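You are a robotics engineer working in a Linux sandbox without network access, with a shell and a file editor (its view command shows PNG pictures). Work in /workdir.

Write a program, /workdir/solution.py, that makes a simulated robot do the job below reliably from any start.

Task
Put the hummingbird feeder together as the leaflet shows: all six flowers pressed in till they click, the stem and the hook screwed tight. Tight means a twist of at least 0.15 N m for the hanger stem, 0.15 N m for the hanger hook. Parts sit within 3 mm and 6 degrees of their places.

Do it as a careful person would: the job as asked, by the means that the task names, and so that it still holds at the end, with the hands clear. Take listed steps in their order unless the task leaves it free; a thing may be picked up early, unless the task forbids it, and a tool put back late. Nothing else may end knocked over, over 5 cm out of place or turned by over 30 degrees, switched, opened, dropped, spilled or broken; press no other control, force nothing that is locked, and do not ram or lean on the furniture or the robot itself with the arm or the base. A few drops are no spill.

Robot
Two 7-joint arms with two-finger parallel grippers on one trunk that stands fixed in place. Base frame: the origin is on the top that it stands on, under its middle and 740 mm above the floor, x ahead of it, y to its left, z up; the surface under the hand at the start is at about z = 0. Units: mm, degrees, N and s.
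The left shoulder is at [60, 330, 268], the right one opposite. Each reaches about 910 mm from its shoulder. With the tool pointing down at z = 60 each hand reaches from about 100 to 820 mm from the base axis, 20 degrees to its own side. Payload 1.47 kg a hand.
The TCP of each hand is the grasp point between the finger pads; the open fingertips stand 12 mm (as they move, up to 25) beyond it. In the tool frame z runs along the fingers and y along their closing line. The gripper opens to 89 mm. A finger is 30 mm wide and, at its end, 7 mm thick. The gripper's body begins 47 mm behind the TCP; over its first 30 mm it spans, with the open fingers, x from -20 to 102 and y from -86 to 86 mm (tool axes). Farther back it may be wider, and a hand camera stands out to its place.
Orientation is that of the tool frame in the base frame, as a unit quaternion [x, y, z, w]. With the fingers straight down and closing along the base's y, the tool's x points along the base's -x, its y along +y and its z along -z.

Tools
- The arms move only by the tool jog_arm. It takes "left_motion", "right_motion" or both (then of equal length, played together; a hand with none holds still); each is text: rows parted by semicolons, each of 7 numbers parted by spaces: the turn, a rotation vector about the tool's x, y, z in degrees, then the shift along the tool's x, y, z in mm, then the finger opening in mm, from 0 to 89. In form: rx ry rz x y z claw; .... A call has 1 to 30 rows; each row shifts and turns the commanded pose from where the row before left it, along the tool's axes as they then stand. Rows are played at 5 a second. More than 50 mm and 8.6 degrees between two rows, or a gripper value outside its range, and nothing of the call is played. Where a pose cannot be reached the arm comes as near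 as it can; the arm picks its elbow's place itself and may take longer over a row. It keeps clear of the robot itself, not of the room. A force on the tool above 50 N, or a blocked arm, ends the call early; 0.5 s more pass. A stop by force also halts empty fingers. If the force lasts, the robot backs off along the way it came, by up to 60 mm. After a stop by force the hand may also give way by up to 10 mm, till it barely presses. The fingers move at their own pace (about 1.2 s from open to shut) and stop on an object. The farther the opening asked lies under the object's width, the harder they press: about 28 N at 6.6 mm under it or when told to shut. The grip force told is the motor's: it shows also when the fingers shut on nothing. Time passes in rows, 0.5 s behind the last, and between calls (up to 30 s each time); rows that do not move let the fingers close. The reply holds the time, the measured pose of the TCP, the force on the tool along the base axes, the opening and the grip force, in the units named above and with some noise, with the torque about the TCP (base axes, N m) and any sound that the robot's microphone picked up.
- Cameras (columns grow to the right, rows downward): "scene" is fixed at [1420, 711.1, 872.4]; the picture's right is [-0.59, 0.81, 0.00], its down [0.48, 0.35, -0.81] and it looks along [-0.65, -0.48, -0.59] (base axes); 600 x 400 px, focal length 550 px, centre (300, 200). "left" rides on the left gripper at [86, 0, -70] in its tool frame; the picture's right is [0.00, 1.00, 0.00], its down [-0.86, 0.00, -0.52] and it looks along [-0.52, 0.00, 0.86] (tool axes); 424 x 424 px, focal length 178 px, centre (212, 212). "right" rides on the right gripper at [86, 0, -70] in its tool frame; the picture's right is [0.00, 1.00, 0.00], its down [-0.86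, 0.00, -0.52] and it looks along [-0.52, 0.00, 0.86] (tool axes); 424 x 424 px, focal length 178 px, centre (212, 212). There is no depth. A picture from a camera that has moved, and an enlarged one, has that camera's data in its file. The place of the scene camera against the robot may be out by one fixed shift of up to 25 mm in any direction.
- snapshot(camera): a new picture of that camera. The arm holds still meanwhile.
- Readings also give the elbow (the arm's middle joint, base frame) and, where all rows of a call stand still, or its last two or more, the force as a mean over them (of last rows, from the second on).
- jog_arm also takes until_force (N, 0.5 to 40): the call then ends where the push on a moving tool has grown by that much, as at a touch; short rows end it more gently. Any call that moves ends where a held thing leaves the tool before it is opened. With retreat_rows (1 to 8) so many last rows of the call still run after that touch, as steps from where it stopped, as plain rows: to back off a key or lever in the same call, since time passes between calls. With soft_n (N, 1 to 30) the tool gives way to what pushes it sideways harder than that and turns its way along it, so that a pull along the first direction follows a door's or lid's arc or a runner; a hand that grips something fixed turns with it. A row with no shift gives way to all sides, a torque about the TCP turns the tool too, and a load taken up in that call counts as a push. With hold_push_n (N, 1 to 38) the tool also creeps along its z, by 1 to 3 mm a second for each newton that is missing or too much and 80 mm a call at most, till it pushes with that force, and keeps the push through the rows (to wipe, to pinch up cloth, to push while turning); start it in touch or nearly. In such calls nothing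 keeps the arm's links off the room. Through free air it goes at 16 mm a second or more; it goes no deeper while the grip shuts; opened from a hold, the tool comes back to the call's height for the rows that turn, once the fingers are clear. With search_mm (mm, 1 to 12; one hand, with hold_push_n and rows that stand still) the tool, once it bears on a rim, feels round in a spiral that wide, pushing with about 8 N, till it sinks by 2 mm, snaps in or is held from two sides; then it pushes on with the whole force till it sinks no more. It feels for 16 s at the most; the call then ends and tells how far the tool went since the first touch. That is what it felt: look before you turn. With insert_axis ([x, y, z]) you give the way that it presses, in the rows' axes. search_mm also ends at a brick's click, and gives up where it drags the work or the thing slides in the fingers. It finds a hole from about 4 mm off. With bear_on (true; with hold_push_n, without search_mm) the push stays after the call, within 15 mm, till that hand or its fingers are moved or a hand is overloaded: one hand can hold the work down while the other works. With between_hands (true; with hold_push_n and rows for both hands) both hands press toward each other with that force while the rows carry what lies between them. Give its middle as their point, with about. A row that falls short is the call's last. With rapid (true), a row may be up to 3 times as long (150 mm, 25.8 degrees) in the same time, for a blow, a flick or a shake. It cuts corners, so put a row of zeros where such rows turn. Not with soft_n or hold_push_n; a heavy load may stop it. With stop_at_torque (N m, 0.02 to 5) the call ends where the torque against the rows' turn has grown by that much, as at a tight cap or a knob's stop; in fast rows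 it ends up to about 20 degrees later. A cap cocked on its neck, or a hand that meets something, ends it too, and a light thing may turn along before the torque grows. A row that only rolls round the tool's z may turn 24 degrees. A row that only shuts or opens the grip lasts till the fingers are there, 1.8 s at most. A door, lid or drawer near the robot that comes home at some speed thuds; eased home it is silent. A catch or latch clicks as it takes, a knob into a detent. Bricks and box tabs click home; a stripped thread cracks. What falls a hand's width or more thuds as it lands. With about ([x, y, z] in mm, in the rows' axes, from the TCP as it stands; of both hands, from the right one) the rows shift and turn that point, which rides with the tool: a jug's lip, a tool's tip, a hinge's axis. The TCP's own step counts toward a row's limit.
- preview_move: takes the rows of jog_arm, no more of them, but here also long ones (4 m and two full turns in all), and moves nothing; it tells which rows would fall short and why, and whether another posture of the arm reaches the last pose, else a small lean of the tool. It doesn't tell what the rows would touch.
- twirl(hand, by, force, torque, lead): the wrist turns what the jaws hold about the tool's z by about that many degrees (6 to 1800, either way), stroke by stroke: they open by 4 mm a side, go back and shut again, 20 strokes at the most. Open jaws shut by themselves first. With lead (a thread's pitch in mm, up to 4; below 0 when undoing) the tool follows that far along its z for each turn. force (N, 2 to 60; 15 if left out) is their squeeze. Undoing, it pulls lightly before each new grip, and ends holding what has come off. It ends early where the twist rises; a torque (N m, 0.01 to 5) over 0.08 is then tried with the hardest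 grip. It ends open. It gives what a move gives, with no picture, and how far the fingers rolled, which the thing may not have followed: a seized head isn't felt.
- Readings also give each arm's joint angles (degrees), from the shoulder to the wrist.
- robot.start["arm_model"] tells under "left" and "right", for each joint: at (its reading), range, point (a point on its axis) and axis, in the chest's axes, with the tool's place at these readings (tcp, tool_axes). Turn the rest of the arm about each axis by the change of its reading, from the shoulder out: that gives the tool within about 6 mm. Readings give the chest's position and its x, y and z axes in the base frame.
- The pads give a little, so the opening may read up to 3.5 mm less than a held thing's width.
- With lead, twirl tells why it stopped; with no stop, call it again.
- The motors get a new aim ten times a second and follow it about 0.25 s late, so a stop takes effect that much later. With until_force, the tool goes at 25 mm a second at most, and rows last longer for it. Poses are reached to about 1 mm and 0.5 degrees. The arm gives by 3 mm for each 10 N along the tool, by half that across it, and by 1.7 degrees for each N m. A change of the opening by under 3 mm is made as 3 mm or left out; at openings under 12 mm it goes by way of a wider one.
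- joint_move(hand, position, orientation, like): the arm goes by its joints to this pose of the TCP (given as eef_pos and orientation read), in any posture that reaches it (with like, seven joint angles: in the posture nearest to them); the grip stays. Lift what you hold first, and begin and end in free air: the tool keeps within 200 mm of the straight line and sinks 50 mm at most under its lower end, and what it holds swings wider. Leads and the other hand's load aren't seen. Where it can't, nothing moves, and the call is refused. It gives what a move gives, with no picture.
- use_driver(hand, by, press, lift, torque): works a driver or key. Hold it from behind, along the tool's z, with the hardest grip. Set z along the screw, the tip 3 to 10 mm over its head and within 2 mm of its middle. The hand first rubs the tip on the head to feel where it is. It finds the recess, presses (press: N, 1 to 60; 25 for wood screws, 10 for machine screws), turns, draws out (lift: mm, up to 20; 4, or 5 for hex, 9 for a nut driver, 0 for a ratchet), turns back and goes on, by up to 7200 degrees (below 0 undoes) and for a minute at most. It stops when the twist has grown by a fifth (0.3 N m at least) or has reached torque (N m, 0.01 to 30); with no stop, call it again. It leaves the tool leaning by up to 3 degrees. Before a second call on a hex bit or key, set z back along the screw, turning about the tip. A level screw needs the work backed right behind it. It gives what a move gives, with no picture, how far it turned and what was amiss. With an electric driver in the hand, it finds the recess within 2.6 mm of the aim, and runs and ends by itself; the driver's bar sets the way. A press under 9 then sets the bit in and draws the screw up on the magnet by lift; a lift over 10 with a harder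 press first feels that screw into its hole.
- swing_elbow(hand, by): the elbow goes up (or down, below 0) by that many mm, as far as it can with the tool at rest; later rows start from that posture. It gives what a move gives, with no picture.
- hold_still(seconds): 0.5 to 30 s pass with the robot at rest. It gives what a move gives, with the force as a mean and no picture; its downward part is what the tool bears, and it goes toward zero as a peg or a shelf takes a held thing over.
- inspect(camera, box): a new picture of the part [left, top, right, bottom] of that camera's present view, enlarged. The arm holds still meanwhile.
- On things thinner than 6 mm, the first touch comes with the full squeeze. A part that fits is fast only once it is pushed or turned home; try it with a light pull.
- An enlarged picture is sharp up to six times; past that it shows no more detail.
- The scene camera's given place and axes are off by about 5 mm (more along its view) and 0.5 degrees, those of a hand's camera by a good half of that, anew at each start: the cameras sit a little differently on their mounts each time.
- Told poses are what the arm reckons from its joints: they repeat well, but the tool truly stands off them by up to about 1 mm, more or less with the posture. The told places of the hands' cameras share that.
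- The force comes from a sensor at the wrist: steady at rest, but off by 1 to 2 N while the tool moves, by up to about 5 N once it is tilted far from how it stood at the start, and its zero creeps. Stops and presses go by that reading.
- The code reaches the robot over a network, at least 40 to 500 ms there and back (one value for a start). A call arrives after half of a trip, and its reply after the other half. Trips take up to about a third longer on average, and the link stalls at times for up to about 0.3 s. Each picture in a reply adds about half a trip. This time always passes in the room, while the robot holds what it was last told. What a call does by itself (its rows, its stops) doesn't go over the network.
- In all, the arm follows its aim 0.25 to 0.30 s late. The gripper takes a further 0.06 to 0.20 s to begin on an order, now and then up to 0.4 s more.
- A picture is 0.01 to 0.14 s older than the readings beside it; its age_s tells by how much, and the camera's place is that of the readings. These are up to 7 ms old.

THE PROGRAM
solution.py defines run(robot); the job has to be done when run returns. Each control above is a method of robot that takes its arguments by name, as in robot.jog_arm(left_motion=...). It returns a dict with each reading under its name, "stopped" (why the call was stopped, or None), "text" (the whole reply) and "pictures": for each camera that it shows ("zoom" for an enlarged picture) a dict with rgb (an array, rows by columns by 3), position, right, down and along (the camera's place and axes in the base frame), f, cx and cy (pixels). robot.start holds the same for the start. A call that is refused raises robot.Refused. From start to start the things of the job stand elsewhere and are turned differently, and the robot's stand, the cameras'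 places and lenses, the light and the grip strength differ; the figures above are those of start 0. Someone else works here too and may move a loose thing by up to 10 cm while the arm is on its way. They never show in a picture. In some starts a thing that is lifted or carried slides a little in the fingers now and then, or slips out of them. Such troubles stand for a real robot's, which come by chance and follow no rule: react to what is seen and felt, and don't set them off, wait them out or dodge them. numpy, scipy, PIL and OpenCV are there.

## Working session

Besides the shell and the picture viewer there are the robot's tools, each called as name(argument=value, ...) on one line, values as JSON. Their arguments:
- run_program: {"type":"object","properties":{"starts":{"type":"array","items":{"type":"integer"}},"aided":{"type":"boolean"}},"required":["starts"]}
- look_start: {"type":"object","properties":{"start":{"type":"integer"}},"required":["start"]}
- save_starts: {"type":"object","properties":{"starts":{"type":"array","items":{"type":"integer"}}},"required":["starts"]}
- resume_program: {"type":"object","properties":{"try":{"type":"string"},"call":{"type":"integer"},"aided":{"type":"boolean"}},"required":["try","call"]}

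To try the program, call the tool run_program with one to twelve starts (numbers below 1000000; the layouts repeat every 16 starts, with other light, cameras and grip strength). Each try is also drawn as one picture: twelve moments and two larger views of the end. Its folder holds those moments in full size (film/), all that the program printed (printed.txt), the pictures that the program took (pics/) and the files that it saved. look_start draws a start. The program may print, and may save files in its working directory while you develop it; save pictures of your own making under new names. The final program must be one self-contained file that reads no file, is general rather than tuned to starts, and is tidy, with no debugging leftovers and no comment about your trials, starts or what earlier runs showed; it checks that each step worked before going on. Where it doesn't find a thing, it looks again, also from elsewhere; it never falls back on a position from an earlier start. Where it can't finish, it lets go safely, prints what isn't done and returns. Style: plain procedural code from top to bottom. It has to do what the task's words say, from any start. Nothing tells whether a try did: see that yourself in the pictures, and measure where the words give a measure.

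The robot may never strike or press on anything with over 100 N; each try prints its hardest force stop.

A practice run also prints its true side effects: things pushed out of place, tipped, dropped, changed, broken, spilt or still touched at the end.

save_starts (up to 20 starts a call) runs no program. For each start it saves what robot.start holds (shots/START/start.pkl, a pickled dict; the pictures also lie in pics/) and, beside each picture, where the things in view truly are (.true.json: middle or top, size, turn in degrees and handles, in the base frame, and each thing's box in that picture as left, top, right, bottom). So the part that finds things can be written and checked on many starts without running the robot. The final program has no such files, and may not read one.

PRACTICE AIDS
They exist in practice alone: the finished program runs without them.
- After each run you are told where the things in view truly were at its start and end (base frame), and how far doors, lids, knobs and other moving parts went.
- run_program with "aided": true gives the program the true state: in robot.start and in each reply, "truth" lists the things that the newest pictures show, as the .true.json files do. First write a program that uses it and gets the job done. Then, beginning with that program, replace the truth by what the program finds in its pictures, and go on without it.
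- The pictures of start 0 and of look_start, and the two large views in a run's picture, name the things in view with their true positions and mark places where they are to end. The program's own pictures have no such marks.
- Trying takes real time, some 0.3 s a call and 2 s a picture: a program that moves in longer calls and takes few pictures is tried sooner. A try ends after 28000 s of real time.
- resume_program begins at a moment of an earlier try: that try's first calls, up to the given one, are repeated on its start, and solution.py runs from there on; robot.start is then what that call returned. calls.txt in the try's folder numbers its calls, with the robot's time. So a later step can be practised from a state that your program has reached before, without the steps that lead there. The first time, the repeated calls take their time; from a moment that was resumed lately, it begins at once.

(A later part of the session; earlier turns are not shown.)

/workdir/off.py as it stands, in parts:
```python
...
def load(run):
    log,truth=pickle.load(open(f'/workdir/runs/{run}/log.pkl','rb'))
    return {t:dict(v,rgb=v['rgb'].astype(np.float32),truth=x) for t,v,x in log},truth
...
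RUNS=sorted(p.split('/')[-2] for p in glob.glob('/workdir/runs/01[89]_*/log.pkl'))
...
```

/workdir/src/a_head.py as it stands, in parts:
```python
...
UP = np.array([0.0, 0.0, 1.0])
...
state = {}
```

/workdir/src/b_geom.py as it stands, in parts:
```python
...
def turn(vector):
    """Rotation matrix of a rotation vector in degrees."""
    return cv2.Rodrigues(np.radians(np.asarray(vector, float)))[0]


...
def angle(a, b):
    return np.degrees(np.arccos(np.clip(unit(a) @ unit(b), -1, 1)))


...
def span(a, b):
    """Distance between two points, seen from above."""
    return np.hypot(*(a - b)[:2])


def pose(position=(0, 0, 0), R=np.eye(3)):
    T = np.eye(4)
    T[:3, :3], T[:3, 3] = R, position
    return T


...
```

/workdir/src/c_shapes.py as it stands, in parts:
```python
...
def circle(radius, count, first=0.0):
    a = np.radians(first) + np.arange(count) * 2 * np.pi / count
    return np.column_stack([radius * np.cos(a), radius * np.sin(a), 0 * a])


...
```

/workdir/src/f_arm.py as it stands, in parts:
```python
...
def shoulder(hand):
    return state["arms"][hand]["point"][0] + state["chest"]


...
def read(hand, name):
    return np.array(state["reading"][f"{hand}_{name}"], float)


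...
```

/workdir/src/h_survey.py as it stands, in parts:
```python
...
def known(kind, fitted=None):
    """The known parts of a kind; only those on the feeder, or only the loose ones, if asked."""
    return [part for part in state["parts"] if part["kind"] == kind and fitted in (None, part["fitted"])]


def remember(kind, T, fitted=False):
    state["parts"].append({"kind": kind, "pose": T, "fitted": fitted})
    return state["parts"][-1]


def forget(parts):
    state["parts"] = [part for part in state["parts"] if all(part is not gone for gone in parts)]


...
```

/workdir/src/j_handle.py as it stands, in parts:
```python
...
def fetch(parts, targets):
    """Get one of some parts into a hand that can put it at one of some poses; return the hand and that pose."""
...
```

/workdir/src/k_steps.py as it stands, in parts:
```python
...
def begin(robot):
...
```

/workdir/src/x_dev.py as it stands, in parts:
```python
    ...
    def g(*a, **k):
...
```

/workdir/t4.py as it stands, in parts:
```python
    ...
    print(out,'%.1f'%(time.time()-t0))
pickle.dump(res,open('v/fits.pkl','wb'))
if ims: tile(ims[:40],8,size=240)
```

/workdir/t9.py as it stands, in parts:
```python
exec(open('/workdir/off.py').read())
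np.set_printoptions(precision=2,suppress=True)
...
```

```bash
''','''        T = viewpoint(hand, point, (0, 0, 150), roll)
        if T is None:
            return
        travel(hand, T)
        view = prepared(close_up(hand, point, 150), colour, point)
''')
open(p,'w').write(s)

p='/workdir/src/g_see.py'; s=open(p).read()
s=s[:s.index('def look_from')]+'''def viewpoint(hand, point, offset, roll=0, tilts=(0, 12, 24, 36, 48, 60, -12, -24)):
    """A pose of a hand at which a point lies at `offset` in its tool frame, tilted no more than it must be."""
    blocks = obstacles()
    for share, tilt in product((1, 0.6), tilts):
        R = aim(bearing(point - shoulder(hand)), tilt) @ turn(UP * roll * share)
        T = pose(point - R @ offset, R)
        if distances(apply(T, laden_points(hand)), blocks).min() > 10 and workable(hand, T, blocks):
            return T
    return None


def look_from(hand, *view):
    T = viewpoint(hand, *view)
    if T is None:
        raise RuntimeError(f"the {hand} hand cannot look there")
    park(OTHER[hand])
    travel(hand, T)
'''
open(p,'w').write(s)
E
cat > src/i_plan.py <<'E'


# ---------------------------------------------------------------- choosing how to hold a part
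# A grasp is the tool's pose in the part's frame, the width gripped, a cost, and a name for its family:
# the grasps of a family differ only by a turn about the part's axis.

@cache
def grasps(kind):
    found = []
    for (height, width, dislike), tilt, aside, (deep, shallowness) in product(
            GRIPS[kind], range(-168, 181, 12), (0, -8, 8), ((3, 3), (6, 1), (11, 0), (16, 0.2))):
        for heading in range(0, 360, 15):
            R = aim(heading, tilt)
            G = pose(height * UP - R @ [aside, 0, finger_reach(width) - deep], R)
            found.append((G, width, dislike + shallowness + abs(aside) / 4, (height, tilt, aside, deep)))
    return found


def final_grasps(kind):
    """The grasps with which a part can be put on the feeder: from straight above if it is screwed or heavy."""
    height = GRIPS[kind][0][0]
    if kind in SCREWED:
        return [grasp for grasp in grasps(kind) if grasp[3] == (height, 0, 0, 16)]
    if kind == "cover":
        return [grasp for grasp in grasps(kind) if grasp[3] == (height, 0, 0, 6)]
    return [grasp for grasp in grasps(kind) if grasp[3][0] == height and -12 <= grasp[3][1] <= 60]


def rough_grasps(part):
    """Grasps from above across a part's whole breadth, good only for taking it out of a tight place."""
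    points = apply(part["pose"], np.vstack(SHAPES[part["kind"]]))
    found = []
    for heading, above in product(range(0, 360, 10), (2, 5, 9)):
        R = aim(heading)
        local = points @ R
        ends = local[[local[:, 1].argmin(), local[:, 1].argmax()]]
        width = round(ends[1, 1] - ends[0, 1])
        if width < 75:
            T = pose(R @ ends.mean(0) * [1, 1, 0] + UP * (points[:, 2].min() + above + finger_reach(width)), R)
            found.append((inverse(part["pose"]) @ T, width, above / 2 + width / 20, None))
    return found


def fits_hand(kind, grasp):
    """Whether the fingers close on the place meant, with the rest of the part out of their way."""
    G, width = grasp[:2]
    return distances(np.vstack(SHAPES[kind]), hand_blocks(G, width)).min() > -1.4


def tightness(T, opening, blocks):
    """A cost that grows as the hand at a pose comes close to things; infinite if it would touch them."""
    gap = distances(apply(T, hand_points(opening)), blocks).min()
    return 1.5 * max(0, 5 - gap) if gap > 1 else np.inf


def near(blocks, point, radius=220):
    return [one for one in blocks if distances([point], [one])[0] < radius]


def best_grasp(hand, part, choices, further_cost):
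    """The best of some grasps with which a hand can take a part where it lies; None if there is none."""
    kind, P = part["kind"], part["pose"]
    if span(P[:3, 3], shoulder(hand)) > 880:
        return None
    blocks = obstacles(part) + [floor(apply(P, np.vstack(SHAPES[kind]))[:, 2].min())]
    close = near(blocks, middle_of(part))
    leans = [angle(P[:3, :3] @ G[:3, 2], -UP) for G, *_ in choices]
    queue = sorted((grasp[2] + lean / 15, k, False) for k, (grasp, lean) in enumerate(zip(choices, leans)) if lean < 50)
    while queue:
        cost, k, rated = heapq.heappop(queue)
        T = P @ choices[k][0]
        if rated:
            if workable(hand, T, blocks) and workable(hand, backed(T, 45), blocks):
                return choices[k]
            continue
        cost += tightness(T, choices[k][1] + 7, close) + abs(wrap(heading_of(T) - bearing(T[:3, 3] - shoulder(hand)))) / 120
        cost += sum(6 for failed in state["failed grasps"]
                    if span(failed[:3, 3], T[:3, 3]) < 25 and abs(failed[:3, 1] @ T[:3, 1]) > 0.9)
        if cost < np.inf and fits_hand(kind, choices[k]):
            cost += further_cost(choices[k])
            if cost < np.inf:
                heapq.heappush(queue, (cost, k, True))
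    return None


def peeking(T, kind):
    """The pose, behind and above a placing pose, from which the camera sees past the held part."""
    back = 0 if kind == "cover" else 35 + BOUNDS[kind][0][0]
    return shifted(T, turn(UP * heading_of(T)) @ [-back, 0, 40])


def placing(hand, kind, held, width, target, roll=0):
    """The cost and the tool pose of setting a held part at a pose, turned about the vertical as suits best."""
    blocks = obstacles()
    close = near(blocks, target[:3, 3])
    options = []
    for yaw in range(0, 360, 15):
        T = pose(target[:3, 3], turn(UP * yaw) @ target[:3, :3]) @ inverse(held)
        if np.linalg.norm(T[:3, 3] - 247 * T[:3, 2] - shoulder(hand)) < 725:
            away = wrap(heading_of(T) - bearing(T[:3, 3] - shoulder(hand)) - roll)
            options.append((abs(away) / 60 + tightness(T, width + 6, close), yaw, T))
    for cost, _, T in sorted(options):
        if cost < np.inf and workable(hand, T, blocks) and workable(hand, peeking(T, kind), blocks):
            return cost, T
    return np.inf, None


def meeting(giver, kind, given, width, takings):
    """A grasp for the other hand, and a pose of the part in the air at which both arms can hold it."""
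    taker, blocks, giving = OTHER[giver], obstacles(), hand_blocks(given, width + 8)
    feeder = known("dish")[0]["pose"][:3, 3]
    places = [np.array([x, y, 230.0]) for x, y in product((540, 620), (40, 130, 220)) if span(feeder, np.array([x, y, 0])) > 140]
    options = []
    for grasp in takings:
        gap = min(distances(apply(backed(grasp[0], by), hand_points(grasp[1] + 12)), giving).min() for by in (0, 20))
        if gap > 5 and fits_hand(kind, grasp):
            for place, heading, tilt in product(places, range(0, 360, 30), (0, 30)):
                M = pose(place, aim(heading, tilt)) @ inverse(grasp[0])
                strain = [angle((M @ G)[:3, 2], aim(bearing(place - shoulder(hand)), 45)[:, 2])
                          for hand, G in ((giver, given), (taker, grasp[0]))]
                if max(strain) < 75:
                    options.append((sum(strain) / 20 + grasp[2] + max(0, 12 - gap), len(options), grasp, M))
    for _, _, grasp, M in sorted(options)[:40]:
        if all(workable(hand, T, blocks) for hand, T in ((giver, M @ given), (giver, backed(M @ given, 60)),
                                                         (taker, M @ grasp[0]), (taker, backed(M @ grasp[0], 55)))):
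            return grasp, M
    return None


def free_places(kind):
    """Places on the peg board where a part can be set down, those within reach of both arms first."""
    board, blocks = state["fixtures"]["board"], obstacles()
    places = apply(board, list(product(range(-135, -5, 20), range(-110, 111, 20), [32])))
    room = distances(places, [one for one in blocks if one[1][0] < 160])
    scores = np.minimum(room, 60 if kind in ("flower", "hook") else 75) + np.minimum(distances(places, [leaflet_face()]), 130) / 4
    scores -= np.linalg.norm(places - shoulder("right"), axis=1) / 15
    return [places[k] - 22 * UP for k in np.argsort(-scores)[:8] if room[k] > 25]
E
cat > src/j_handle.py <<'E'


# ---------------------------------------------------------------- taking and carrying parts

def holds(hand):
    """Whether the fingers still stand on the part that they took."""
    held = state["held"][hand]
    return held is not None and read(hand, "grip_width") > max(held["width"] - 6, 1.0)


def grip(hand, kind, T, grasp):
    """Bring the open fingers round a part and close them on it."""
    G, width = grasp[:2]
    goal = T @ G
    move(hand, backed(goal, (goal[:3, 3] - state["aimed"][hand][:3, 3]) @ goal[:3, 2] - 3))
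    bumped = glide(hand, goal, 5, until_force=5) and np.linalg.norm(tool(hand)[:3, 3] - goal[:3, 3]) > 2.5
    if bumped or not max(width - 6, 1.0) < set_claw(hand, width - 11) < width + 4:
        state["failed grasps"].append(goal)
        set_claw(hand, width + 7)
        move(hand, backed(state["aimed"][hand], 45))
        raise RuntimeError(f"the {hand} hand did not get hold of the {kind}")
    held = inverse(tool(hand)) @ T
    held[1, 3] = inverse(G)[1, 3]
    state["held"][hand] = {"kind": kind, "pose": held, "width": width, "rest": T}


def pick(hand, part, grasp):
    """Go to a part, see that it is still there, and lift it."""
    kind = part["kind"]
    park(OTHER[hand])
    set_claw(hand, grasp[1] + 7)
    travel(hand, backed(part["pose"] @ grasp[0], 45))
    view = portrait(hand, part)
    T = refine([view], kind, part["pose"], (2, 2, 0.2, 0.5, 0.5, 3), reach=3)
    if kind != "cover":
        forget([part])
    if agreement([view], kind, T) < 0.65 * USUAL_AGREEMENT.get(kind, 0.8):
        raise RuntimeError(f"the {kind} is no longer where it was")
    grip(hand, kind, T, grasp)
    forget([part])
    move(hand, shifted(state["aimed"][hand], 30 * UP), 10)


def let_go(hand, away=45 * UP):
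    """Open the fingers a little, and draw the hand off."""
    set_claw(hand, state["held"][hand]["width"] + 6)
    state["held"][hand] = None
    move(hand, shifted(state["aimed"][hand], away), 15)


def set_down(hand, places):
    """Put a held part down on the first of some places that will do, lying as it lay."""
    held = state["held"][hand]
    kind, rest = held["kind"], pose(R=held["rest"][:3, :3])
    for place in places:
        target = shifted(rest, place - UP * apply(rest, np.vstack(SHAPES[kind]))[:, 2].min())
        T = placing(hand, kind, held["pose"], held["width"], shifted(target, 6 * UP))[1]
        if T is not None:
            travel(hand, shifted(T, 15 * UP))
            slide(hand, -26 * UP, 4, until_force=3)
            if kind == "cover":
                remember(kind, tool(hand) @ held["pose"])
            return let_go(hand)
    raise RuntimeError(f"there is no room to put the {kind} down")


def measure_held(hand, other_eyes=()):
    """See how the held part really sits in the fingers."""
    if not holds(hand):
        raise RuntimeError(f"the {state['held'][hand]['kind']} has slipped out of the {hand} hand")
    held, now = state["held"][hand], tool(hand)
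    kind, T = held["kind"], now @ held["pose"]
    views = [portrait(eye, {"kind": kind, "pose": T}) for eye in (hand, *other_eyes)]
    across = unit(np.cross(now[:3, 1], T[:3, 2]))
    frame = np.column_stack([across, np.cross(T[:3, 2], across), T[:3, 2]])
    snug = refine(views, kind, T, (0.6, 0.6, 0.3, 1, 1.5, 20), frame, reach=2.5)
    slid = refine(views, kind, T, (5, 0.6, 5, 1, 15, 20), frame, reach=8)
    T = slid if agreement(views, kind, slid) > agreement(views, kind, snug) + 0.04 else snug
    held["pose"] = inverse(now) @ T


def hand_over(giver, takings):
    """Pass the held part to the other hand, in the air."""
    taker, held = OTHER[giver], state["held"][giver]
    kind = held["kind"]
    measure_held(giver)
    plan = meeting(giver, kind, inverse(held["pose"]), held["width"], takings)
    if plan is None:
        raise RuntimeError(f"the {kind} cannot be handed over")
    grasp, M = plan
    set_claw(taker, grasp[1] + 12)
    travel(giver, M @ inverse(held["pose"]))
    travel(taker, backed(M @ grasp[0], 55))
    measure_held(giver)
    part = {"kind": kind, "pose": tool(giver) @ held["pose"]}
    T = refine([portrait(taker, part)], kind, part["pose"], (1.5, 1.5, 0.5, 1, 1, 3), reach=3)
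    grip(taker, kind, T, grasp)
    state["held"][taker]["rest"] = upright(T)
    let_go(giver, -60 * tool(giver)[:3, 2])
    measure_held(taker, [giver])
    park(giver)


def fetch(parts, targets):
    """Get one of some parts into a hand that can put it at one of some poses; return the hand and that pose."""
    kind = parts[0]["kind"]
    hands = ("right",) if kind in ("cover", *SCREWED) else HANDS
    finals, costs = final_grasps(kind), {}

    def placing_cost(hand, k, grasp):
        G, width, _, family = grasp
        if (hand, k, family) not in costs:
            costs[hand, k, family] = placing(hand, kind, inverse(G), width, targets[k])[0]
        return costs[hand, k, family]

    for hand, k, part in product(hands, range(len(targets)), parts):
        grasp = best_grasp(hand, part, finals, lambda grasp: placing_cost(hand, k, grasp))
        if grasp:
            pick(hand, part, grasp)
            return hand, targets[k]
    for hand, part in product(hands[::-1], parts if kind in SCREWED or parts[0]["pose"][2, 2] < 0 else []):
        takings = [grasp for grasp in finals if grasp[3][1:3] == (0, 0) and placing_cost(hand, 0, grasp) < np.inf]
        grasp = best_grasp(OTHER[hand], part, grasps(kind),
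                           lambda grasp: 0 if meeting(OTHER[hand], kind, *grasp[:2], takings) else np.inf)
        if grasp:
            pick(OTHER[hand], part, grasp)
            hand_over(OTHER[hand], takings)
            return hand, targets[0]
    for hand, part in product(HANDS, parts):
        grasp = best_grasp(hand, part, rough_grasps(part), lambda grasp: 0)
        if grasp:
            pick(hand, part, grasp)
            set_down(hand, free_places(kind))
            raise RuntimeError(f"the {kind} had to be taken out into the open first")
    raise RuntimeError(f"the {kind} cannot be gripped where it lies")


def over(hand, foot):
    """The tool pose nearest to the present one that holds the part upright with its foot at a point."""
    held = state["held"][hand]["pose"]
    return pose(foot, upright(state["aimed"][hand] @ held)[:3, :3]) @ inverse(held)


def present(hand, target, roll=0):
    """Carry the held part to where the camera sees both it and its place."""
    held = state["held"][hand]
    T = placing(hand, held["kind"], held["pose"], held["width"], target, roll)[1]
    if T is None:
        raise RuntimeError(f"the {held['kind']} cannot be brought to its place")
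    travel(hand, shifted(peeking(T, held["kind"]), UP * 25 * (held["kind"] in ("cover", "moat"))))
    measure_held(hand)


def lower(hand, point, depth, force=3.0):
    """Lower the held part from just above a point until it touches; tell how deep below the point its foot came."""
    move(hand, over(hand, point + 3 * UP), 12)
    slide(hand, -(depth + 3) * UP, 2.5 if depth < 12 else 5, until_force=force)
    if not holds(hand):
        raise RuntimeError(f"the {state['held'][hand]['kind']} has slipped out of the {hand} hand")
    return point[2] - (tool(hand) @ state["held"][hand]["pose"])[2, 3]


def feel_in(hand, point, depth, enough, force=3.0):
    """Lower the held part into or onto its place, trying round about if it lands on the rim."""
    for offset in [0 * UP, *circle(1.4, 6), *circle(2.6, 8, 20)]:
        if lower(hand, point + offset, depth, force) > enough:
            return
        slide(hand, UP * max(3, point[2] + 3 - (tool(hand) @ state["held"][hand]["pose"])[2, 3]))
    raise RuntimeError(f"the {state['held'][hand]['kind']} does not go into its place")


def find_stud(hand, top, skip=None):
    """Measure where the end of a threaded stud is."""
    view = prepared(close_up(hand, top, 50), "stud", top, skip)
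    T = refine([view], "stud", pose(top), STANDING, reach=5)
    if agreement([view], "stud", T) < 0.5:
        raise RuntimeError("the stud is not to be seen in its place")
    return T[:3, 3]


# ---------------------------------------------------------------- screwing

def twist(hand, axis, by, step, push=0.0, feed=0.0, **options):
    """Turn the tool clockwise about an upright line, pressed down by `push` and sinking by `feed` millimetres."""
    start = state["aimed"][hand]
    count = int(abs(by) / step) + 1
    poses = [start, shifted(start, -push * UP)]
    for share in np.arange(1, count + 1) / count:
        poses.append(pose(axis - (push + feed * share) * UP, turn(-UP * by * share)) @ shifted(start, -axis))
    steps = [inverse(a) @ b for a, b in zip(poses, poses[1:])]
    rows = [np.concatenate([turn_vector(T[:3, :3]) * ([0, 0, 1] if step > 8 else 1), T[:3, 3]]) for T in steps]
    return play(hand, rows, loaded=True, **options)


def borne(hand):
    """The upward force on the tool at rest."""
    command("hold_still", seconds=0.6)
    return read(hand, "force")[2]


def start_thread(hand, stud):
    """Set the held part on a stud and turn it until a light pull shows that the thread has caught."""
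    for offset in [0 * UP, 0 * UP, *circle(1.3, 4), *circle(2.2, 4, 45)]:
        axis = stud + offset
        move(hand, over(hand, axis + 5 * UP), 12)
        twist(hand, axis, -150 - read(hand, "joint angles")[6], 8)
        free = borne(hand)
        lower(hand, axis, 6)
        twist(hand, axis, 300, 8, push=4, feed=0.8)
        slide(hand, 8 * UP, 2, loaded=True)
        if borne(hand) < free - 1.0:
            slide(hand, -4 * UP, 2, loaded=True)
            return axis
    raise RuntimeError(f"the thread of the {state['held'][hand]['kind']} does not catch")


def grip_anew(hand, axis, kind, height):
    """Let go of a part on its thread, roll the hand back as far as it may go, and grip again."""
    width, now = GRIPS[kind][0][1], tool(hand)
    room = read(hand, "joint angles")[6] + 160
    set_claw(hand, 42 if kind == "hook" else width + 10)
    move(hand, pose([*axis[:2], height], aim(heading_of(now))))
    twist(hand, axis, -(room // 180 * 180 if kind == "hook" else room), 23)
    if not max(width - 6, 1.0) < set_claw(hand, 0) < width + 4:
        raise RuntimeError(f"the {kind} is no longer on its stud")


def screw_on(hand, stud):
    """Screw the held part onto a stud until it resists a twist well above the one asked."""
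    held = state["held"][hand]
    kind, axis = held["kind"], start_thread(hand, stud)
    state["held"][hand] = None
    height = tool(hand)[2, 3]
    for _ in range(22):
        grip_anew(hand, axis, kind, height)
        by = 160 - read(hand, "joint angles")[6]
        seated = twist(hand, axis, by, 12, push=5, feed=by / 330, stop_at_torque=0.12)
        height = tool(hand)[2, 3] + 0.3
        if not seated:
            slide(hand, 5 * UP, loaded=True)
            continue
        if read(hand, "joint angles")[6] > 80:
            grip_anew(hand, axis, kind, height)
        play(hand, [np.zeros(6)] * 5, loaded=True, hold_push_n=18)
        tight = twist(hand, axis, 75, 4, hold_push_n=18, stop_at_torque=0.25)
        move(hand, pose(tool(hand)[:3, 3], tool(hand)[:3, :3]), loaded=True)
        if tight:
            set_claw(hand, 42)
            move(hand, shifted(tool(hand), 70 * UP))
            return
    raise RuntimeError(f"the {kind} does not come tight")
E
cat > src/k_steps.py <<'E'


# ---------------------------------------------------------------- the steps of the leaflet

def on_feeder(height):
    """The point on the feeder's axis at a height above its foot."""
    return known("cover")[0]["pose"][:3, 3] + UP * (height - COVER_FOOT)


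def put_cover_on():
    cover, dish = known("cover")[0], known("dish")[0]
    locate("right", cover)
    if "right" not in state["calibrated"]:
        calibrate("right", cover)
    locate("right", dish)
    foot = dish["pose"][:3, 3]
    hand, target = fetch([cover], [pose(foot + COVER_FOOT * UP)])
    present(hand, target)
    feel_in(hand, foot + DISH_STUD * UP - 8 * UP, DISH_STUD - COVER_FOOT - 4, DISH_STUD - COVER_FOOT - 11, 4)
    find_stud(hand, foot + DISH_STUD * UP)
    remember("cover", upright(tool(hand) @ state["held"][hand]["pose"]), True)
    let_go(hand)


def set_flowers():
    if "left" not in state["calibrated"]:
        locate("left", known("cover")[0])
        calibrate("left", known("cover")[0])
    for _ in range(10):
        set_claw("left", 89)
        holes = open_holes("left")
        if len(known("flower", True)) == 6:
            return
        if not holes:
            raise RuntimeError("no hole of the cover is seen open")
        flowers = sorted(find("flower"), key=lambda part: span(middle_of(part), on_feeder(0)))
        holes.sort(key=lambda hole: -span(hole, shoulder("left")))
        hand, target = fetch(flowers, [pose(hole - 6.5 * UP) for hole in holes])
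        present(hand, target)
        hole = target[:3, 3] + 5 * UP
        view = prepared(close_up(hand, hole, 70), "cover", hole)
        seen = [at_height(view, pixel, hole[2]) for pixel in view["marks"]]
        seen = [place for place in seen if span(place, hole) < 8]
        if not seen:
            raise RuntimeError("the hole is not to be seen in its place")
        feel_in(hand, seen[0] + 1.5 * UP, 6.5, 3)
        let_go(hand)
    raise RuntimeError("the flowers do not stay in their holes")


def press_flowers():
    set_claw("right", 89)
    open_holes("right")
    if len(known("flower", True)) < 6:
        set_flowers()
        open_holes("right")
    set_claw("right", 0)
    seated = on_feeder(PLATE_TOP + 14.5 + finger_reach(0))[2]
    for flower in known("flower", True):
        head = apply(flower["pose"], 20 * UP)
        above = pose([*head[:2], seated + 14], aim(bearing(head - shoulder("right"))))
        if span(tool("right")[:3, 3], head) > 70 or tool("right")[2, 3] > seated + 30:
            travel("right", above)
        else:
            move("right", above)
        for force in (18, 28, 38):
            slide("right", UP * (seated - 22 - state["aimed"]["right"][2, 3]), 3, until_force=force)
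            clicked = "snap" in state["reading"]["text"] or tool("right")[2, 3] < seated + 1
            if clicked:
                break
        move("right", above)
        if not clicked:
            raise RuntimeError("a flower does not click in")


def screw_stem_on():
    screw_part_on("stem", DISH_STUD, STEM_FOOT)


def put_moat_on():
    set_claw("left", 89)
    locate("left", known("cover")[0])
    hand, target = fetch(find("moat"), [pose(on_feeder(MOAT_FOOT))])
    present(hand, target)
    stem = known("stem", True)[0]
    T = refine([portrait(hand, stem)], "stem", stem["pose"], STANDING)
    top = apply(T, (STEM_STUD - STEM_FOOT) * UP)
    feel_in(hand, top, STEM_STUD - MOAT_FOOT + 3, STEM_STUD - MOAT_FOOT - 3)
    remember("moat", upright(tool(hand) @ state["held"][hand]["pose"]), True)
    let_go(hand)


def screw_hook_on():
    screw_part_on("hook", STEM_STUD, MOAT_FOOT + 30)


def screw_part_on(kind, stud_height, foot_height):
    set_claw("right", 89)
    locate("right", known("cover")[0])
    hand, target = fetch(find(kind), [pose(on_feeder(stud_height))])
    present(hand, target, 120)
    screw_on(hand, find_stud(hand, on_feeder(stud_height), (known("stem", True) or [None])[0]))
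    remember(kind, pose(on_feeder(foot_height)), True)


# ---------------------------------------------------------------- the job

def free_hands():
    """Put down whatever a hand still holds, and take both hands clear."""
    for hand in sorted(HANDS, key=holds):
        held = state["held"][hand]
        if holds(hand):
            back = held["rest"][:3, 3]
            set_down(hand, [back] if held["kind"] == "cover" else free_places(held["kind"]))
        state["held"][hand] = None
        park(hand)


def attempt(step, tries):
    """Try a step until it works, with free hands and a new look round after trouble."""
    for count in range(tries):
        try:
            if count:
                free_hands()
            if count % 2 == 0 and count:
                survey()
            step()
            return True
        except (RuntimeError, state["robot"].Refused) as trouble:
            print(f"Trouble: {trouble}.")
    return False


def begin(robot):
    start = robot.start
    state.update({"robot": robot, "reading": start, "chest": np.array(start["chest position"], float),
                  "fixtures": {}, "parts": [], "failed grasps": [], "calibrated": set()})
    state["arms"] = {hand: {key: np.array(value, float) for key, value in start["arm_model"][hand].items()} for hand in HANDS}
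    state["aimed"] = {hand: tool(hand) for hand in HANDS}
    state["claw"] = {hand: 89.0 for hand in HANDS}
    state["held"] = {hand: None for hand in HANDS}
    state["mount"] = {hand: np.zeros(6) for hand in HANDS}
    state["white"] = {hand: np.ones(3) for hand in HANDS}


STEPS = [(survey, 2, "find the parts"), (put_cover_on, 5, "put the cover on"), (set_flowers, 12, "set the flowers in their holes"),
         (press_flowers, 4, "press the flowers in"), (screw_stem_on, 6, "screw the stem tight"),
         (put_moat_on, 6, "put the moat on"), (screw_hook_on, 7, "screw the hook tight")]


def run(robot):
    begin(robot)
    undone = list(STEPS)
    while undone and attempt(*undone[0][:2]):
        undone.pop(0)
    attempt(free_hands, 2)
    print("Not done: " + ", ".join(text for _, _, text in undone) + "." if undone else "The feeder is put together.")
E
cat > src/x_dev.py <<'E'

# ======== dev only
import pickle, os, traceback, time as _time
from PIL import Image
np.set_printoptions(precision=1, suppress=True, linewidth=220)
DEV = dict(n=0, calls=0, truth={}, depth=0, pics=[], maxtries=None, views=[])
def pp(T): return '%s tilt %.1f' % (np.round(T[:3, 3], 1).tolist(), angle(T[:3, 2], UP))
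def now_(): return '[c%d t%.0f]' % (DEV['calls'], state['reading']['time'])
_command = command
def command(name, **a):
    DEV['calls'] += 1
    r = _command(name, **a)
    if r.get('truth'): DEV['truth'] = r['truth']
    if r.get('stopped') and DEV.get('loud', True):
        h = 'left' if 'left_motion' in a or a.get('hand') == 'left' else 'right'
        print('     stop', now_(), r['stopped'][:70], tool(h)[:3, 3], 'F', r[h + '_force'], 'Tz', r[h + '_ft_torque'][2])
    if 'heard' in r.get('text', ''): print('     ', now_(), [l for l in r['text'].split('\n') if 'heard' in l])
    return r
def truth_near(kind, p):
    c = [t for t in DEV['truth'] if kind in t['name']]
    if not c: return ''
    t = min(c, key=lambda t: np.linalg.norm(np.array(t['centre']) - p))
    return ' TRUE d=%s tilt %s' % (p - t['centre'], t['tilt'])
def overlay(v, kind, T):
    im = np.clip(v['rgb'], 0, 255).astype(np.uint8)
    if T is not None:
        for q in np.round(outline(v, SHAPES[kind], T)[1]).astype(int): im[q[1]-1:q[1]+1, q[0]-1:q[0]+1] = (0, 0, 255)
    for q in np.round(v.get('marks', [])).astype(int): im[max(q[1]-2,0):q[1]+2, max(q[0]-2,0):q[0]+2] = (0, 255, 255)
    return im
def keep(tag, views, kind, T, T0=None):
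    DEV['n'] += 1
    Image.fromarray(np.hstack([overlay(v, kind, T) for v in views])).save('d%03d_%s.jpg' % (DEV['n'], tag), quality=88)
    with open('views.pkl', 'ab') as f:
        pickle.dump((DEV['n'], tag, kind, T0, T, [{k: (np.clip(x, 0, 255).round().astype(np.uint8) if k == 'rgb' else x) for k, x in v.items() if k not in ('tint', 'mask', 'hidden')} for v in views], [dict(p) for p in state['parts']], DEV['truth']), f)
_refine = refine
def refine(views, kind, T, *a, **k):
    out = _refine(views, kind, T, *a, **k); DEV['last'] = (views, kind, T, out); return out
def traced(name, after=None):
    f = globals()[name]
    def g(*a, **k):
        DEV['last'] = None; t0 = _time.process_time()
        try: out = f(*a, **k)
        except RuntimeError as e:
            if DEV.get('last') and after and not getattr(e, 'kept', 0):
                v, kind, T0, T = DEV['last']; keep('FAIL_' + name, v, kind, T, T0); e.kept = 1
                print('  ', now_(), name, 'FAILED', 'd%03d' % DEV['n'], 'agree %.2f' % agreement(v, kind, T))
            raise
        text = after(out, *a) if after else ''
        if text is not None: print('  ', now_(), name, text, ('cpu %.0f' % (_time.process_time() - t0)) if _time.process_time() - t0 > 6 else '')
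        return out
    globals()[name] = g
def fitted_(tag, T=None):
    if not DEV.get('last'): return 'nothing'
    v, kind, T0, T1 = DEV['last']; T = T1 if T is None else T; keep(tag + '_' + kind, v, kind, T, T0)
    return 'd%03d %s %s agree %.2f moved %s' % (DEV['n'], kind, pp(T), agreement(v, kind, T), T[:3, 3] - T0[:3, 3])
def _exam(out, hand, colour, point):
    p = state['parts'][-1]
    if DEV.get('last') and p is not DEV.get('lastpart') and not p['fitted'] and span(middle_of(p), point) < 70:
        DEV['lastpart'] = p; v = DEV['last'][0]; keep('exam_' + p['kind'], v, p['kind'], p['pose'])
        return 'd%03d %s %s agree %.2f' % (DEV['n'], p['kind'], pp(p['pose']), agreement(v, p['kind'], p['pose'])) + truth_near(p['kind'], middle_of(p))
    if DEV.get('last'): keep('exam_none', DEV['last'][0], 'flower', None)
    return 'NOTHING at %s d%03d' % (point, DEV['n'])
def _held(out, hand, *a):
    h = state['held'][hand]; T = tool(hand) @ h['pose']; v, kind, T0, _ = DEV['last']; keep('held_' + kind, v, kind, T, T0)
    return 'd%03d %s agree %.2f shift(tool) %s axis change %.1f w %.1f' % (DEV['n'], kind, agreement(v, kind, T), tool(hand)[:3, :3].T @ (T[:3, 3] - T0[:3, 3]), angle(T[:3, 2], T0[:3, 2]), read(hand, 'grip_width')) + truth_near(kind, apply(T, MIDDLES[kind]))
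def _stock(hand, view, centre, f=take_stock):
    keep('stock', [view], 'flower', None); return f(hand, view, centre)
take_stock = _stock
traced('survey', lambda out: str({k: (T[:2, 3].tolist(), round(bearing(T[:3, 0]))) for k, T in state['fixtures'].items()}) + str([(p['kind'], p['pose'][:2, 3].round().tolist()) for p in state['parts']]))
traced('locate', lambda out, h, p: h + ' ' + fitted_('locate') + truth_near(p['kind'], middle_of(p)))
traced('calibrate', lambda out, h, p: '%s %s ' % (h, np.round(state['mount'][h], 2).tolist()) + fitted_('cal'))
traced('examine', _exam)
traced('measure_held', _held)
traced('pick', lambda out, h, p, g: '%s %s w %.1f hd %.0f tl %.0f ' % (h, g[3], read(h, 'grip_width'), heading_of(tool(h)), angle(tool(h)[:3, 2], -UP)) + fitted_('pick'))
traced('find_stud', lambda out, *a: fitted_('stud'))
traced('lower', lambda out, h, p, *a: '%s depth %.1f hd %.0f tl %.0f' % (p, out, heading_of(tool(h)), angle(tool(h)[:3, 2], -UP)))
traced('borne', lambda out, h: '%.2f z %.1f j7 %.0f' % (out, tool(h)[2, 3], read(h, 'joint angles')[6]))
traced('twist', lambda out, h, ax, by, *a: None if by < 0 else 'by %.0f z %.1f j7 %.0f F %s T %s w %.1f' % (by, tool(h)[2, 3], read(h, 'joint angles')[6], read(h, 'force'), state['reading'][h + '_ft_torque'], read(h, 'grip_width')))
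traced('open_holes', lambda out, h: 'open %d filled %s' % (len(out), [(round(p['pose'][2, 3], 1), round(angle(p['pose'][:3, 2], UP))) for p in known('flower', True)]))
traced('fetch'); traced('hand_over'); traced('set_down')
_attempt = attempt
def attempt(step, tries):
    print('==', now_(), step.__name__)
    with open('state_%s.pkl' % step.__name__, 'wb') as f: pickle.dump((DEV['calls'], {k: v for k, v in state.items() if k != 'robot'}, state['robot'].start['pictures']), f)
    return _attempt(step, min(tries, DEV['maxtries'] or tries))
def resume_at(robot, folder, name):
    calls, st, pictures = pickle.load(open('/workdir/runs/%s/state_%s.pkl' % (folder, name), 'rb'))
    state.update(st, robot=robot); robot.start = dict(robot.start, pictures=pictures); DEV['calls'] = calls
    undone = STEPS[[s[0].__name__ for s in STEPS].index(name):]
    while undone and attempt(*undone[0][:2]): undone.pop(0)
    attempt(free_hands, 2); print('undone', [s[2] for s in undone])
E
echo "DEV['maxtries']=2" > e.py; ./mk.sh e.py && wc -l solution.py && python3 -m pyflakes solution.py 2>&1 | head -20
```

```text
1669 solution.py
python3.13: No module named pyflakes
```

```bash
cd /workdir && wc -l src/* && cat > t10.py <<'E'
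exec(open('/workdir/off.py').read())
import types
fits=pickle.load(open('v/fits.pkl','rb'))
for r in RUNS:
    n=int(r.split('start')[1]); st=pickle.load(open('shots/%d/start.pkl'%(n%16),'rb'))
    begin(types.SimpleNamespace(start=st)); L,T=load(r)
    for nm,key,off in(('board','peg',0),('leaflet','leaflet',92)):
        b=[t for t in T if key in t['name']][0]; state['fixtures'][nm]=pose([*b['centre'][:2],0],turn(UP*(b['yaw']-90)))@pose([off,0,0])
    d=np.array([t for t in T if 'dish' in t['name']][0]['centre'])*[1,1,0]
    remember('dish',pose(d),True); remember('cover',pose(d+27*UP),True)
    for (rr,k),F in fits.items():
        if rr==r: remember(k.split()[0],F)
    out='L%d'%(n%16); t0=time.time()
    def pick(h,p,g):
        global out
        out+=' %s%s%s/%.0f'%(h[0],p['kind'][0],g[3][1:] if g[3] else 'ROUGH',angle((p['pose']@g[0])[:3,2],-UP)); forget([p])
    def hand_over(*a):
        global out; out+='>'
    def set_down(h,pl):
        global out; out+='v%d'%len(pl)
    holes=list(d+circle(54.1,6)+33*UP); holes.sort(key=lambda h:-span(h,shoulder('left')))
    for kind,z in [('flower',0)]*6+[('stem',60),('moat',129.4),('hook',164.5)]:
        try:
            h,t=fetch(known(kind,False),[pose(x) for x in holes] if kind=='flower' else [pose(d+z*UP)])
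            if kind=='flower': holes=[x for x in holes if span(x,t[:3,3])>1]
            remember(kind,pose(d+54*UP) if kind=='stem' else t,True)
        except RuntimeError as e: out+=' !'+str(e)[-12:]
    print(out.replace(', ',','),'%.0fs'%(time.time()-t0),flush=True)
E
timeout 560 python3 t10.py
```

```text
   21 src/a_head.py
   69 src/b_geom.py
   66 src/c_shapes.py
  208 src/d_fit.py
   86 src/e_room.py
  197 src/f_arm.py
  122 src/g_see.py
  263 src/h_survey.py
  137 src/i_plan.py
  251 src/j_handle.py
  157 src/k_steps.py
   91 src/x_dev.py
 1668 total
   [c0 t0] fetch  
   [c0 t0] fetch  
   [c0 t0] fetch  
   [c0 t0] fetch  
   [c0 t0] fetch  
   [c0 t0] fetch  
   [c0 t0] fetch  
   [c0 t0] fetch  
   [c0 t0] fetch  cpu 11
L1 lf(12,0,6)/13 lf(12,-8,6)/11 lf(0,0,6)/1 lf(0,0,6)/2 lf(60,-8,3)/5 lf(48,-8,3)/9 rs(0,0,16)/0 lm(12,0,11)/9 lh(-108,-8,3)/10> 17s
   [c0 t0] fetch  
   [c0 t0] fetch  
   [c0 t0] fetch  
   [c0 t0] fetch  
   [c0 t0] fetch  
   [c0 t0] fetch  
   [c0 t0] fetch  
   [c0 t0] fetch  
L3 lf(60,-8,3)/1 lf(24,-8,6)/24 lf(12,0,6)/12 lf(60,-8,3)/11 lf(-12,-8,3)/46 lf(60,-8,3)/17 rs(0,0,16)/0 lm(12,0,11)/12 lhROUGH/0v8 !e open first 5s
   [c0 t0] fetch  
   [c0 t0] fetch  
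   [c0 t0] fetch  
   [c0 t0] fetch  
   [c0 t0] fetch  
   [c0 t0] fetch  
   [c0 t0] fetch  
   [c0 t0] fetch  
L6 lf(60,-8,3)/1 lf(0,0,6)/1 lf(0,0,6)/1 lf(60,-8,3)/14 lf(60,-8,3)/2 !here it lies rs(0,0,16)/0 lm(0,0,11)/1 lh(-108,-8,3)/7> 8s
   [c0 t0] fetch  
   [c0 t0] fetch  
   [c0 t0] fetch  
   [c0 t0] fetch  
   [c0 t0] fetch  
   [c0 t0] fetch  
   [c0 t0] fetch  
L9 lf(12,0,6)/11 lf(60,-8,3)/8 lf(12,0,6)/12 lf(0,0,6)/0 lf(0,0,6)/1 lfROUGH/0v8 !e open first rs(0,0,16)/0 lm(0,0,11)/2 !here it lies 7s
   [c0 t0] fetch  
   [c0 t0] fetch  
   [c0 t0] fetch  
   [c0 t0] fetch  
   [c0 t0] fetch  
   [c0 t0] fetch  
   [c0 t0] fetch  
   [c0 t0] fetch  
L2 lf(0,0,6)/1 lf(0,0,6)/1 lf(0,0,6)/1 lf(0,0,6)/2 lf(0,0,6)/1 rf(60,-8,3)/14 rs(0,0,16)/0 lm(0,0,11)/1 lhROUGH/0v8 !e open first 5s
   [c0 t0] fetch  
   [c0 t0] fetch  
   [c0 t0] fetch  
   [c0 t0] fetch  
   [c0 t0] fetch  
   [c0 t0] fetch  
   [c0 t0] fetch  
   [c0 t0] fetch  
   [c0 t0] fetch  
L4 lf(24,-8,6)/24 lf(24,-8,6)/23 lf(24,-8,6)/25 lf(12,0,3)/11 lf(0,8,6)/0 lf(0,0,6)/0 rs(0,0,16)/0 lm(12,0,11)/12 lh(-84,-8,3)/20> 11s
   [c0 t0] fetch  
   [c0 t0] fetch  
   [c0 t0] fetch  
   [c0 t0] fetch  
   [c0 t0] fetch  
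   [c0 t0] fetch  
   [c0 t0] fetch  
   [c0 t0] fetch  
L5 lf(0,0,6)/1 lf(0,0,6)/1 lf(60,-8,3)/13 lf(0,0,6)/1 lf(0,0,6)/1 lf(0,0,6)/0 rs(0,0,16)/0 lm(0,0,11)/1 lhROUGH/0v8 !e open first 8s
   [c0 t0] fetch  
   [c0 t0] fetch  
   [c0 t0] fetch  
   [c0 t0] fetch  
   [c0 t0] fetch  
   [c0 t0] fetch  
   [c0 t0] fetch  
   [c0 t0] fetch  
   [c0 t0] fetch  
L7 lf(24,-8,6)/23 lf(60,-8,3)/5 lf(12,0,3)/12 lf(0,8,6)/0 lf(0,0,6)/2 lf(60,-8,3)/5 rs(0,0,16)/0 lm(12,0,11)/11 lh(-84,-8,6)/1> 7s
   [c0 t0] fetch  
   [c0 t0] fetch  
   [c0 t0] fetch  
   [c0 t0] fetch  
   [c0 t0] fetch  
   [c0 t0] fetch  
   [c0 t0] fetch  
   [c0 t0] fetch  
   [c0 t0] fetch  
L8 lf(0,0,6)/0 lf(0,0,6)/1 lf(0,0,6)/2 lf(0,0,6)/1 lf(0,8,6)/0 lf(48,-8,3)/11 rs(0,0,16)/0 lm(24,0,11)/8 lh(-96,-8,3)/7> 6s
   [c0 t0] fetch  
   [c0 t0] fetch  
   [c0 t0] fetch  
   [c0 t0] fetch  
   [c0 t0] fetch  
   [c0 t0] fetch  
   [c0 t0] fetch  
   [c0 t0] fetch  cpu 6
L10 lf(0,0,6)/1 lf(0,0,6)/1 lf(60,-8,3)/6 lf(0,0,6)/1 lf(60,-8,3)/3 !here it lies rs(0,0,16)/0 lm(0,0,11)/1 lh(-96,-8,6)/6> 9s
   [c0 t0] fetch  
   [c0 t0] fetch  
   [c0 t0] fetch  
   [c0 t0] fetch  
   [c0 t0] fetch  
   [c0 t0] fetch  
   [c0 t0] fetch  
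   [c0 t0] fetch  
L11 lf(60,-8,3)/5 lf(0,-8,6)/0 lf(-12,0,3)/13 lf(0,0,6)/1 lf(0,8,6)/2 lf(60,-8,3)/10 rs(0,0,16)/0 lm(0,0,11)/1 !here it lies 4s
   [c0 t0] fetch  
   [c0 t0] fetch  
   [c0 t0] fetch  
   [c0 t0] fetch  
   [c0 t0] fetch  
   [c0 t0] fetch  
   [c0 t0] fetch  
   [c0 t0] fetch  
   [c0 t0] fetch  
L12 lf(0,8,6)/1 lf(0,0,6)/1 lf(0,0,6)/1 lf(0,0,6)/1 lf(0,0,6)/1 lf(0,0,6)/1 rs(0,0,16)/0 lm(-12,0,11)/13 lh(-96,-8,3)/6> 7s
   [c0 t0] fetch  
   [c0 t0] fetch  
   [c0 t0] fetch  
   [c0 t0] fetch  
   [c0 t0] fetch  
   [c0 t0] fetch  
   [c0 t0] fetch  
   [c0 t0] fetch  
   [c0 t0] fetch  
L13 lf(24,-8,6)/24 lf(12,0,6)/12 lf(12,0,6)/12 lf(12,-8,6)/11 lf(60,-8,3)/2 lf(60,-8,3)/14 rs(0,0,16)/0 lm(12,0,11)/12 lh(-96,-8,3)/8> 7s
   [c0 t0] fetch  
   [c0 t0] fetch  
   [c0 t0] fetch  
   [c0 t0] fetch  
   [c0 t0] fetch  
   [c0 t0] fetch  
   [c0 t0] fetch  
   [c0 t0] fetch  
L14 lf(60,-8,3)/3 lf(60,-8,3)/8 lf(12,0,6)/12 lf(-12,-8,3)/46 lf(0,0,6)/0 !here it lies rs(0,0,16)/0 lm(12,0,11)/12 lh(-84,-8,3)/25> 8s
   [c0 t0] fetch  
   [c0 t0] fetch  
   [c0 t0] fetch  
   [c0 t0] fetch  
   [c0 t0] fetch  
   [c0 t0] fetch  
   [c0 t0] fetch  
   [c0 t0] fetch  
L15 lf(12,0,6)/12 lf(60,-8,3)/3 lf(0,8,6)/0 lf(0,0,6)/1 lf(0,0,6)/1 lf(60,-8,3)/2 rs(0,0,16)/0 lm(24,0,11)/7 lhROUGH/0v8 !e open first 4s
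   [c0 t0] fetch  
   [c0 t0] fetch  
   [c0 t0] fetch  
   [c0 t0] fetch  
   [c0 t0] fetch  
   [c0 t0] fetch  
   [c0 t0] fetch  
   [c0 t0] fetch  
L0 lf(60,-8,3)/10 lf(0,0,6)/1 lf(0,0,6)/0 lf(0,0,6)/1 lf(0,0,6)/0 lfROUGH/0v8 !e open first rs(0,0,16)/0 lm(0,0,11)/1 lh(-84,-8,3)/4> 4s
```

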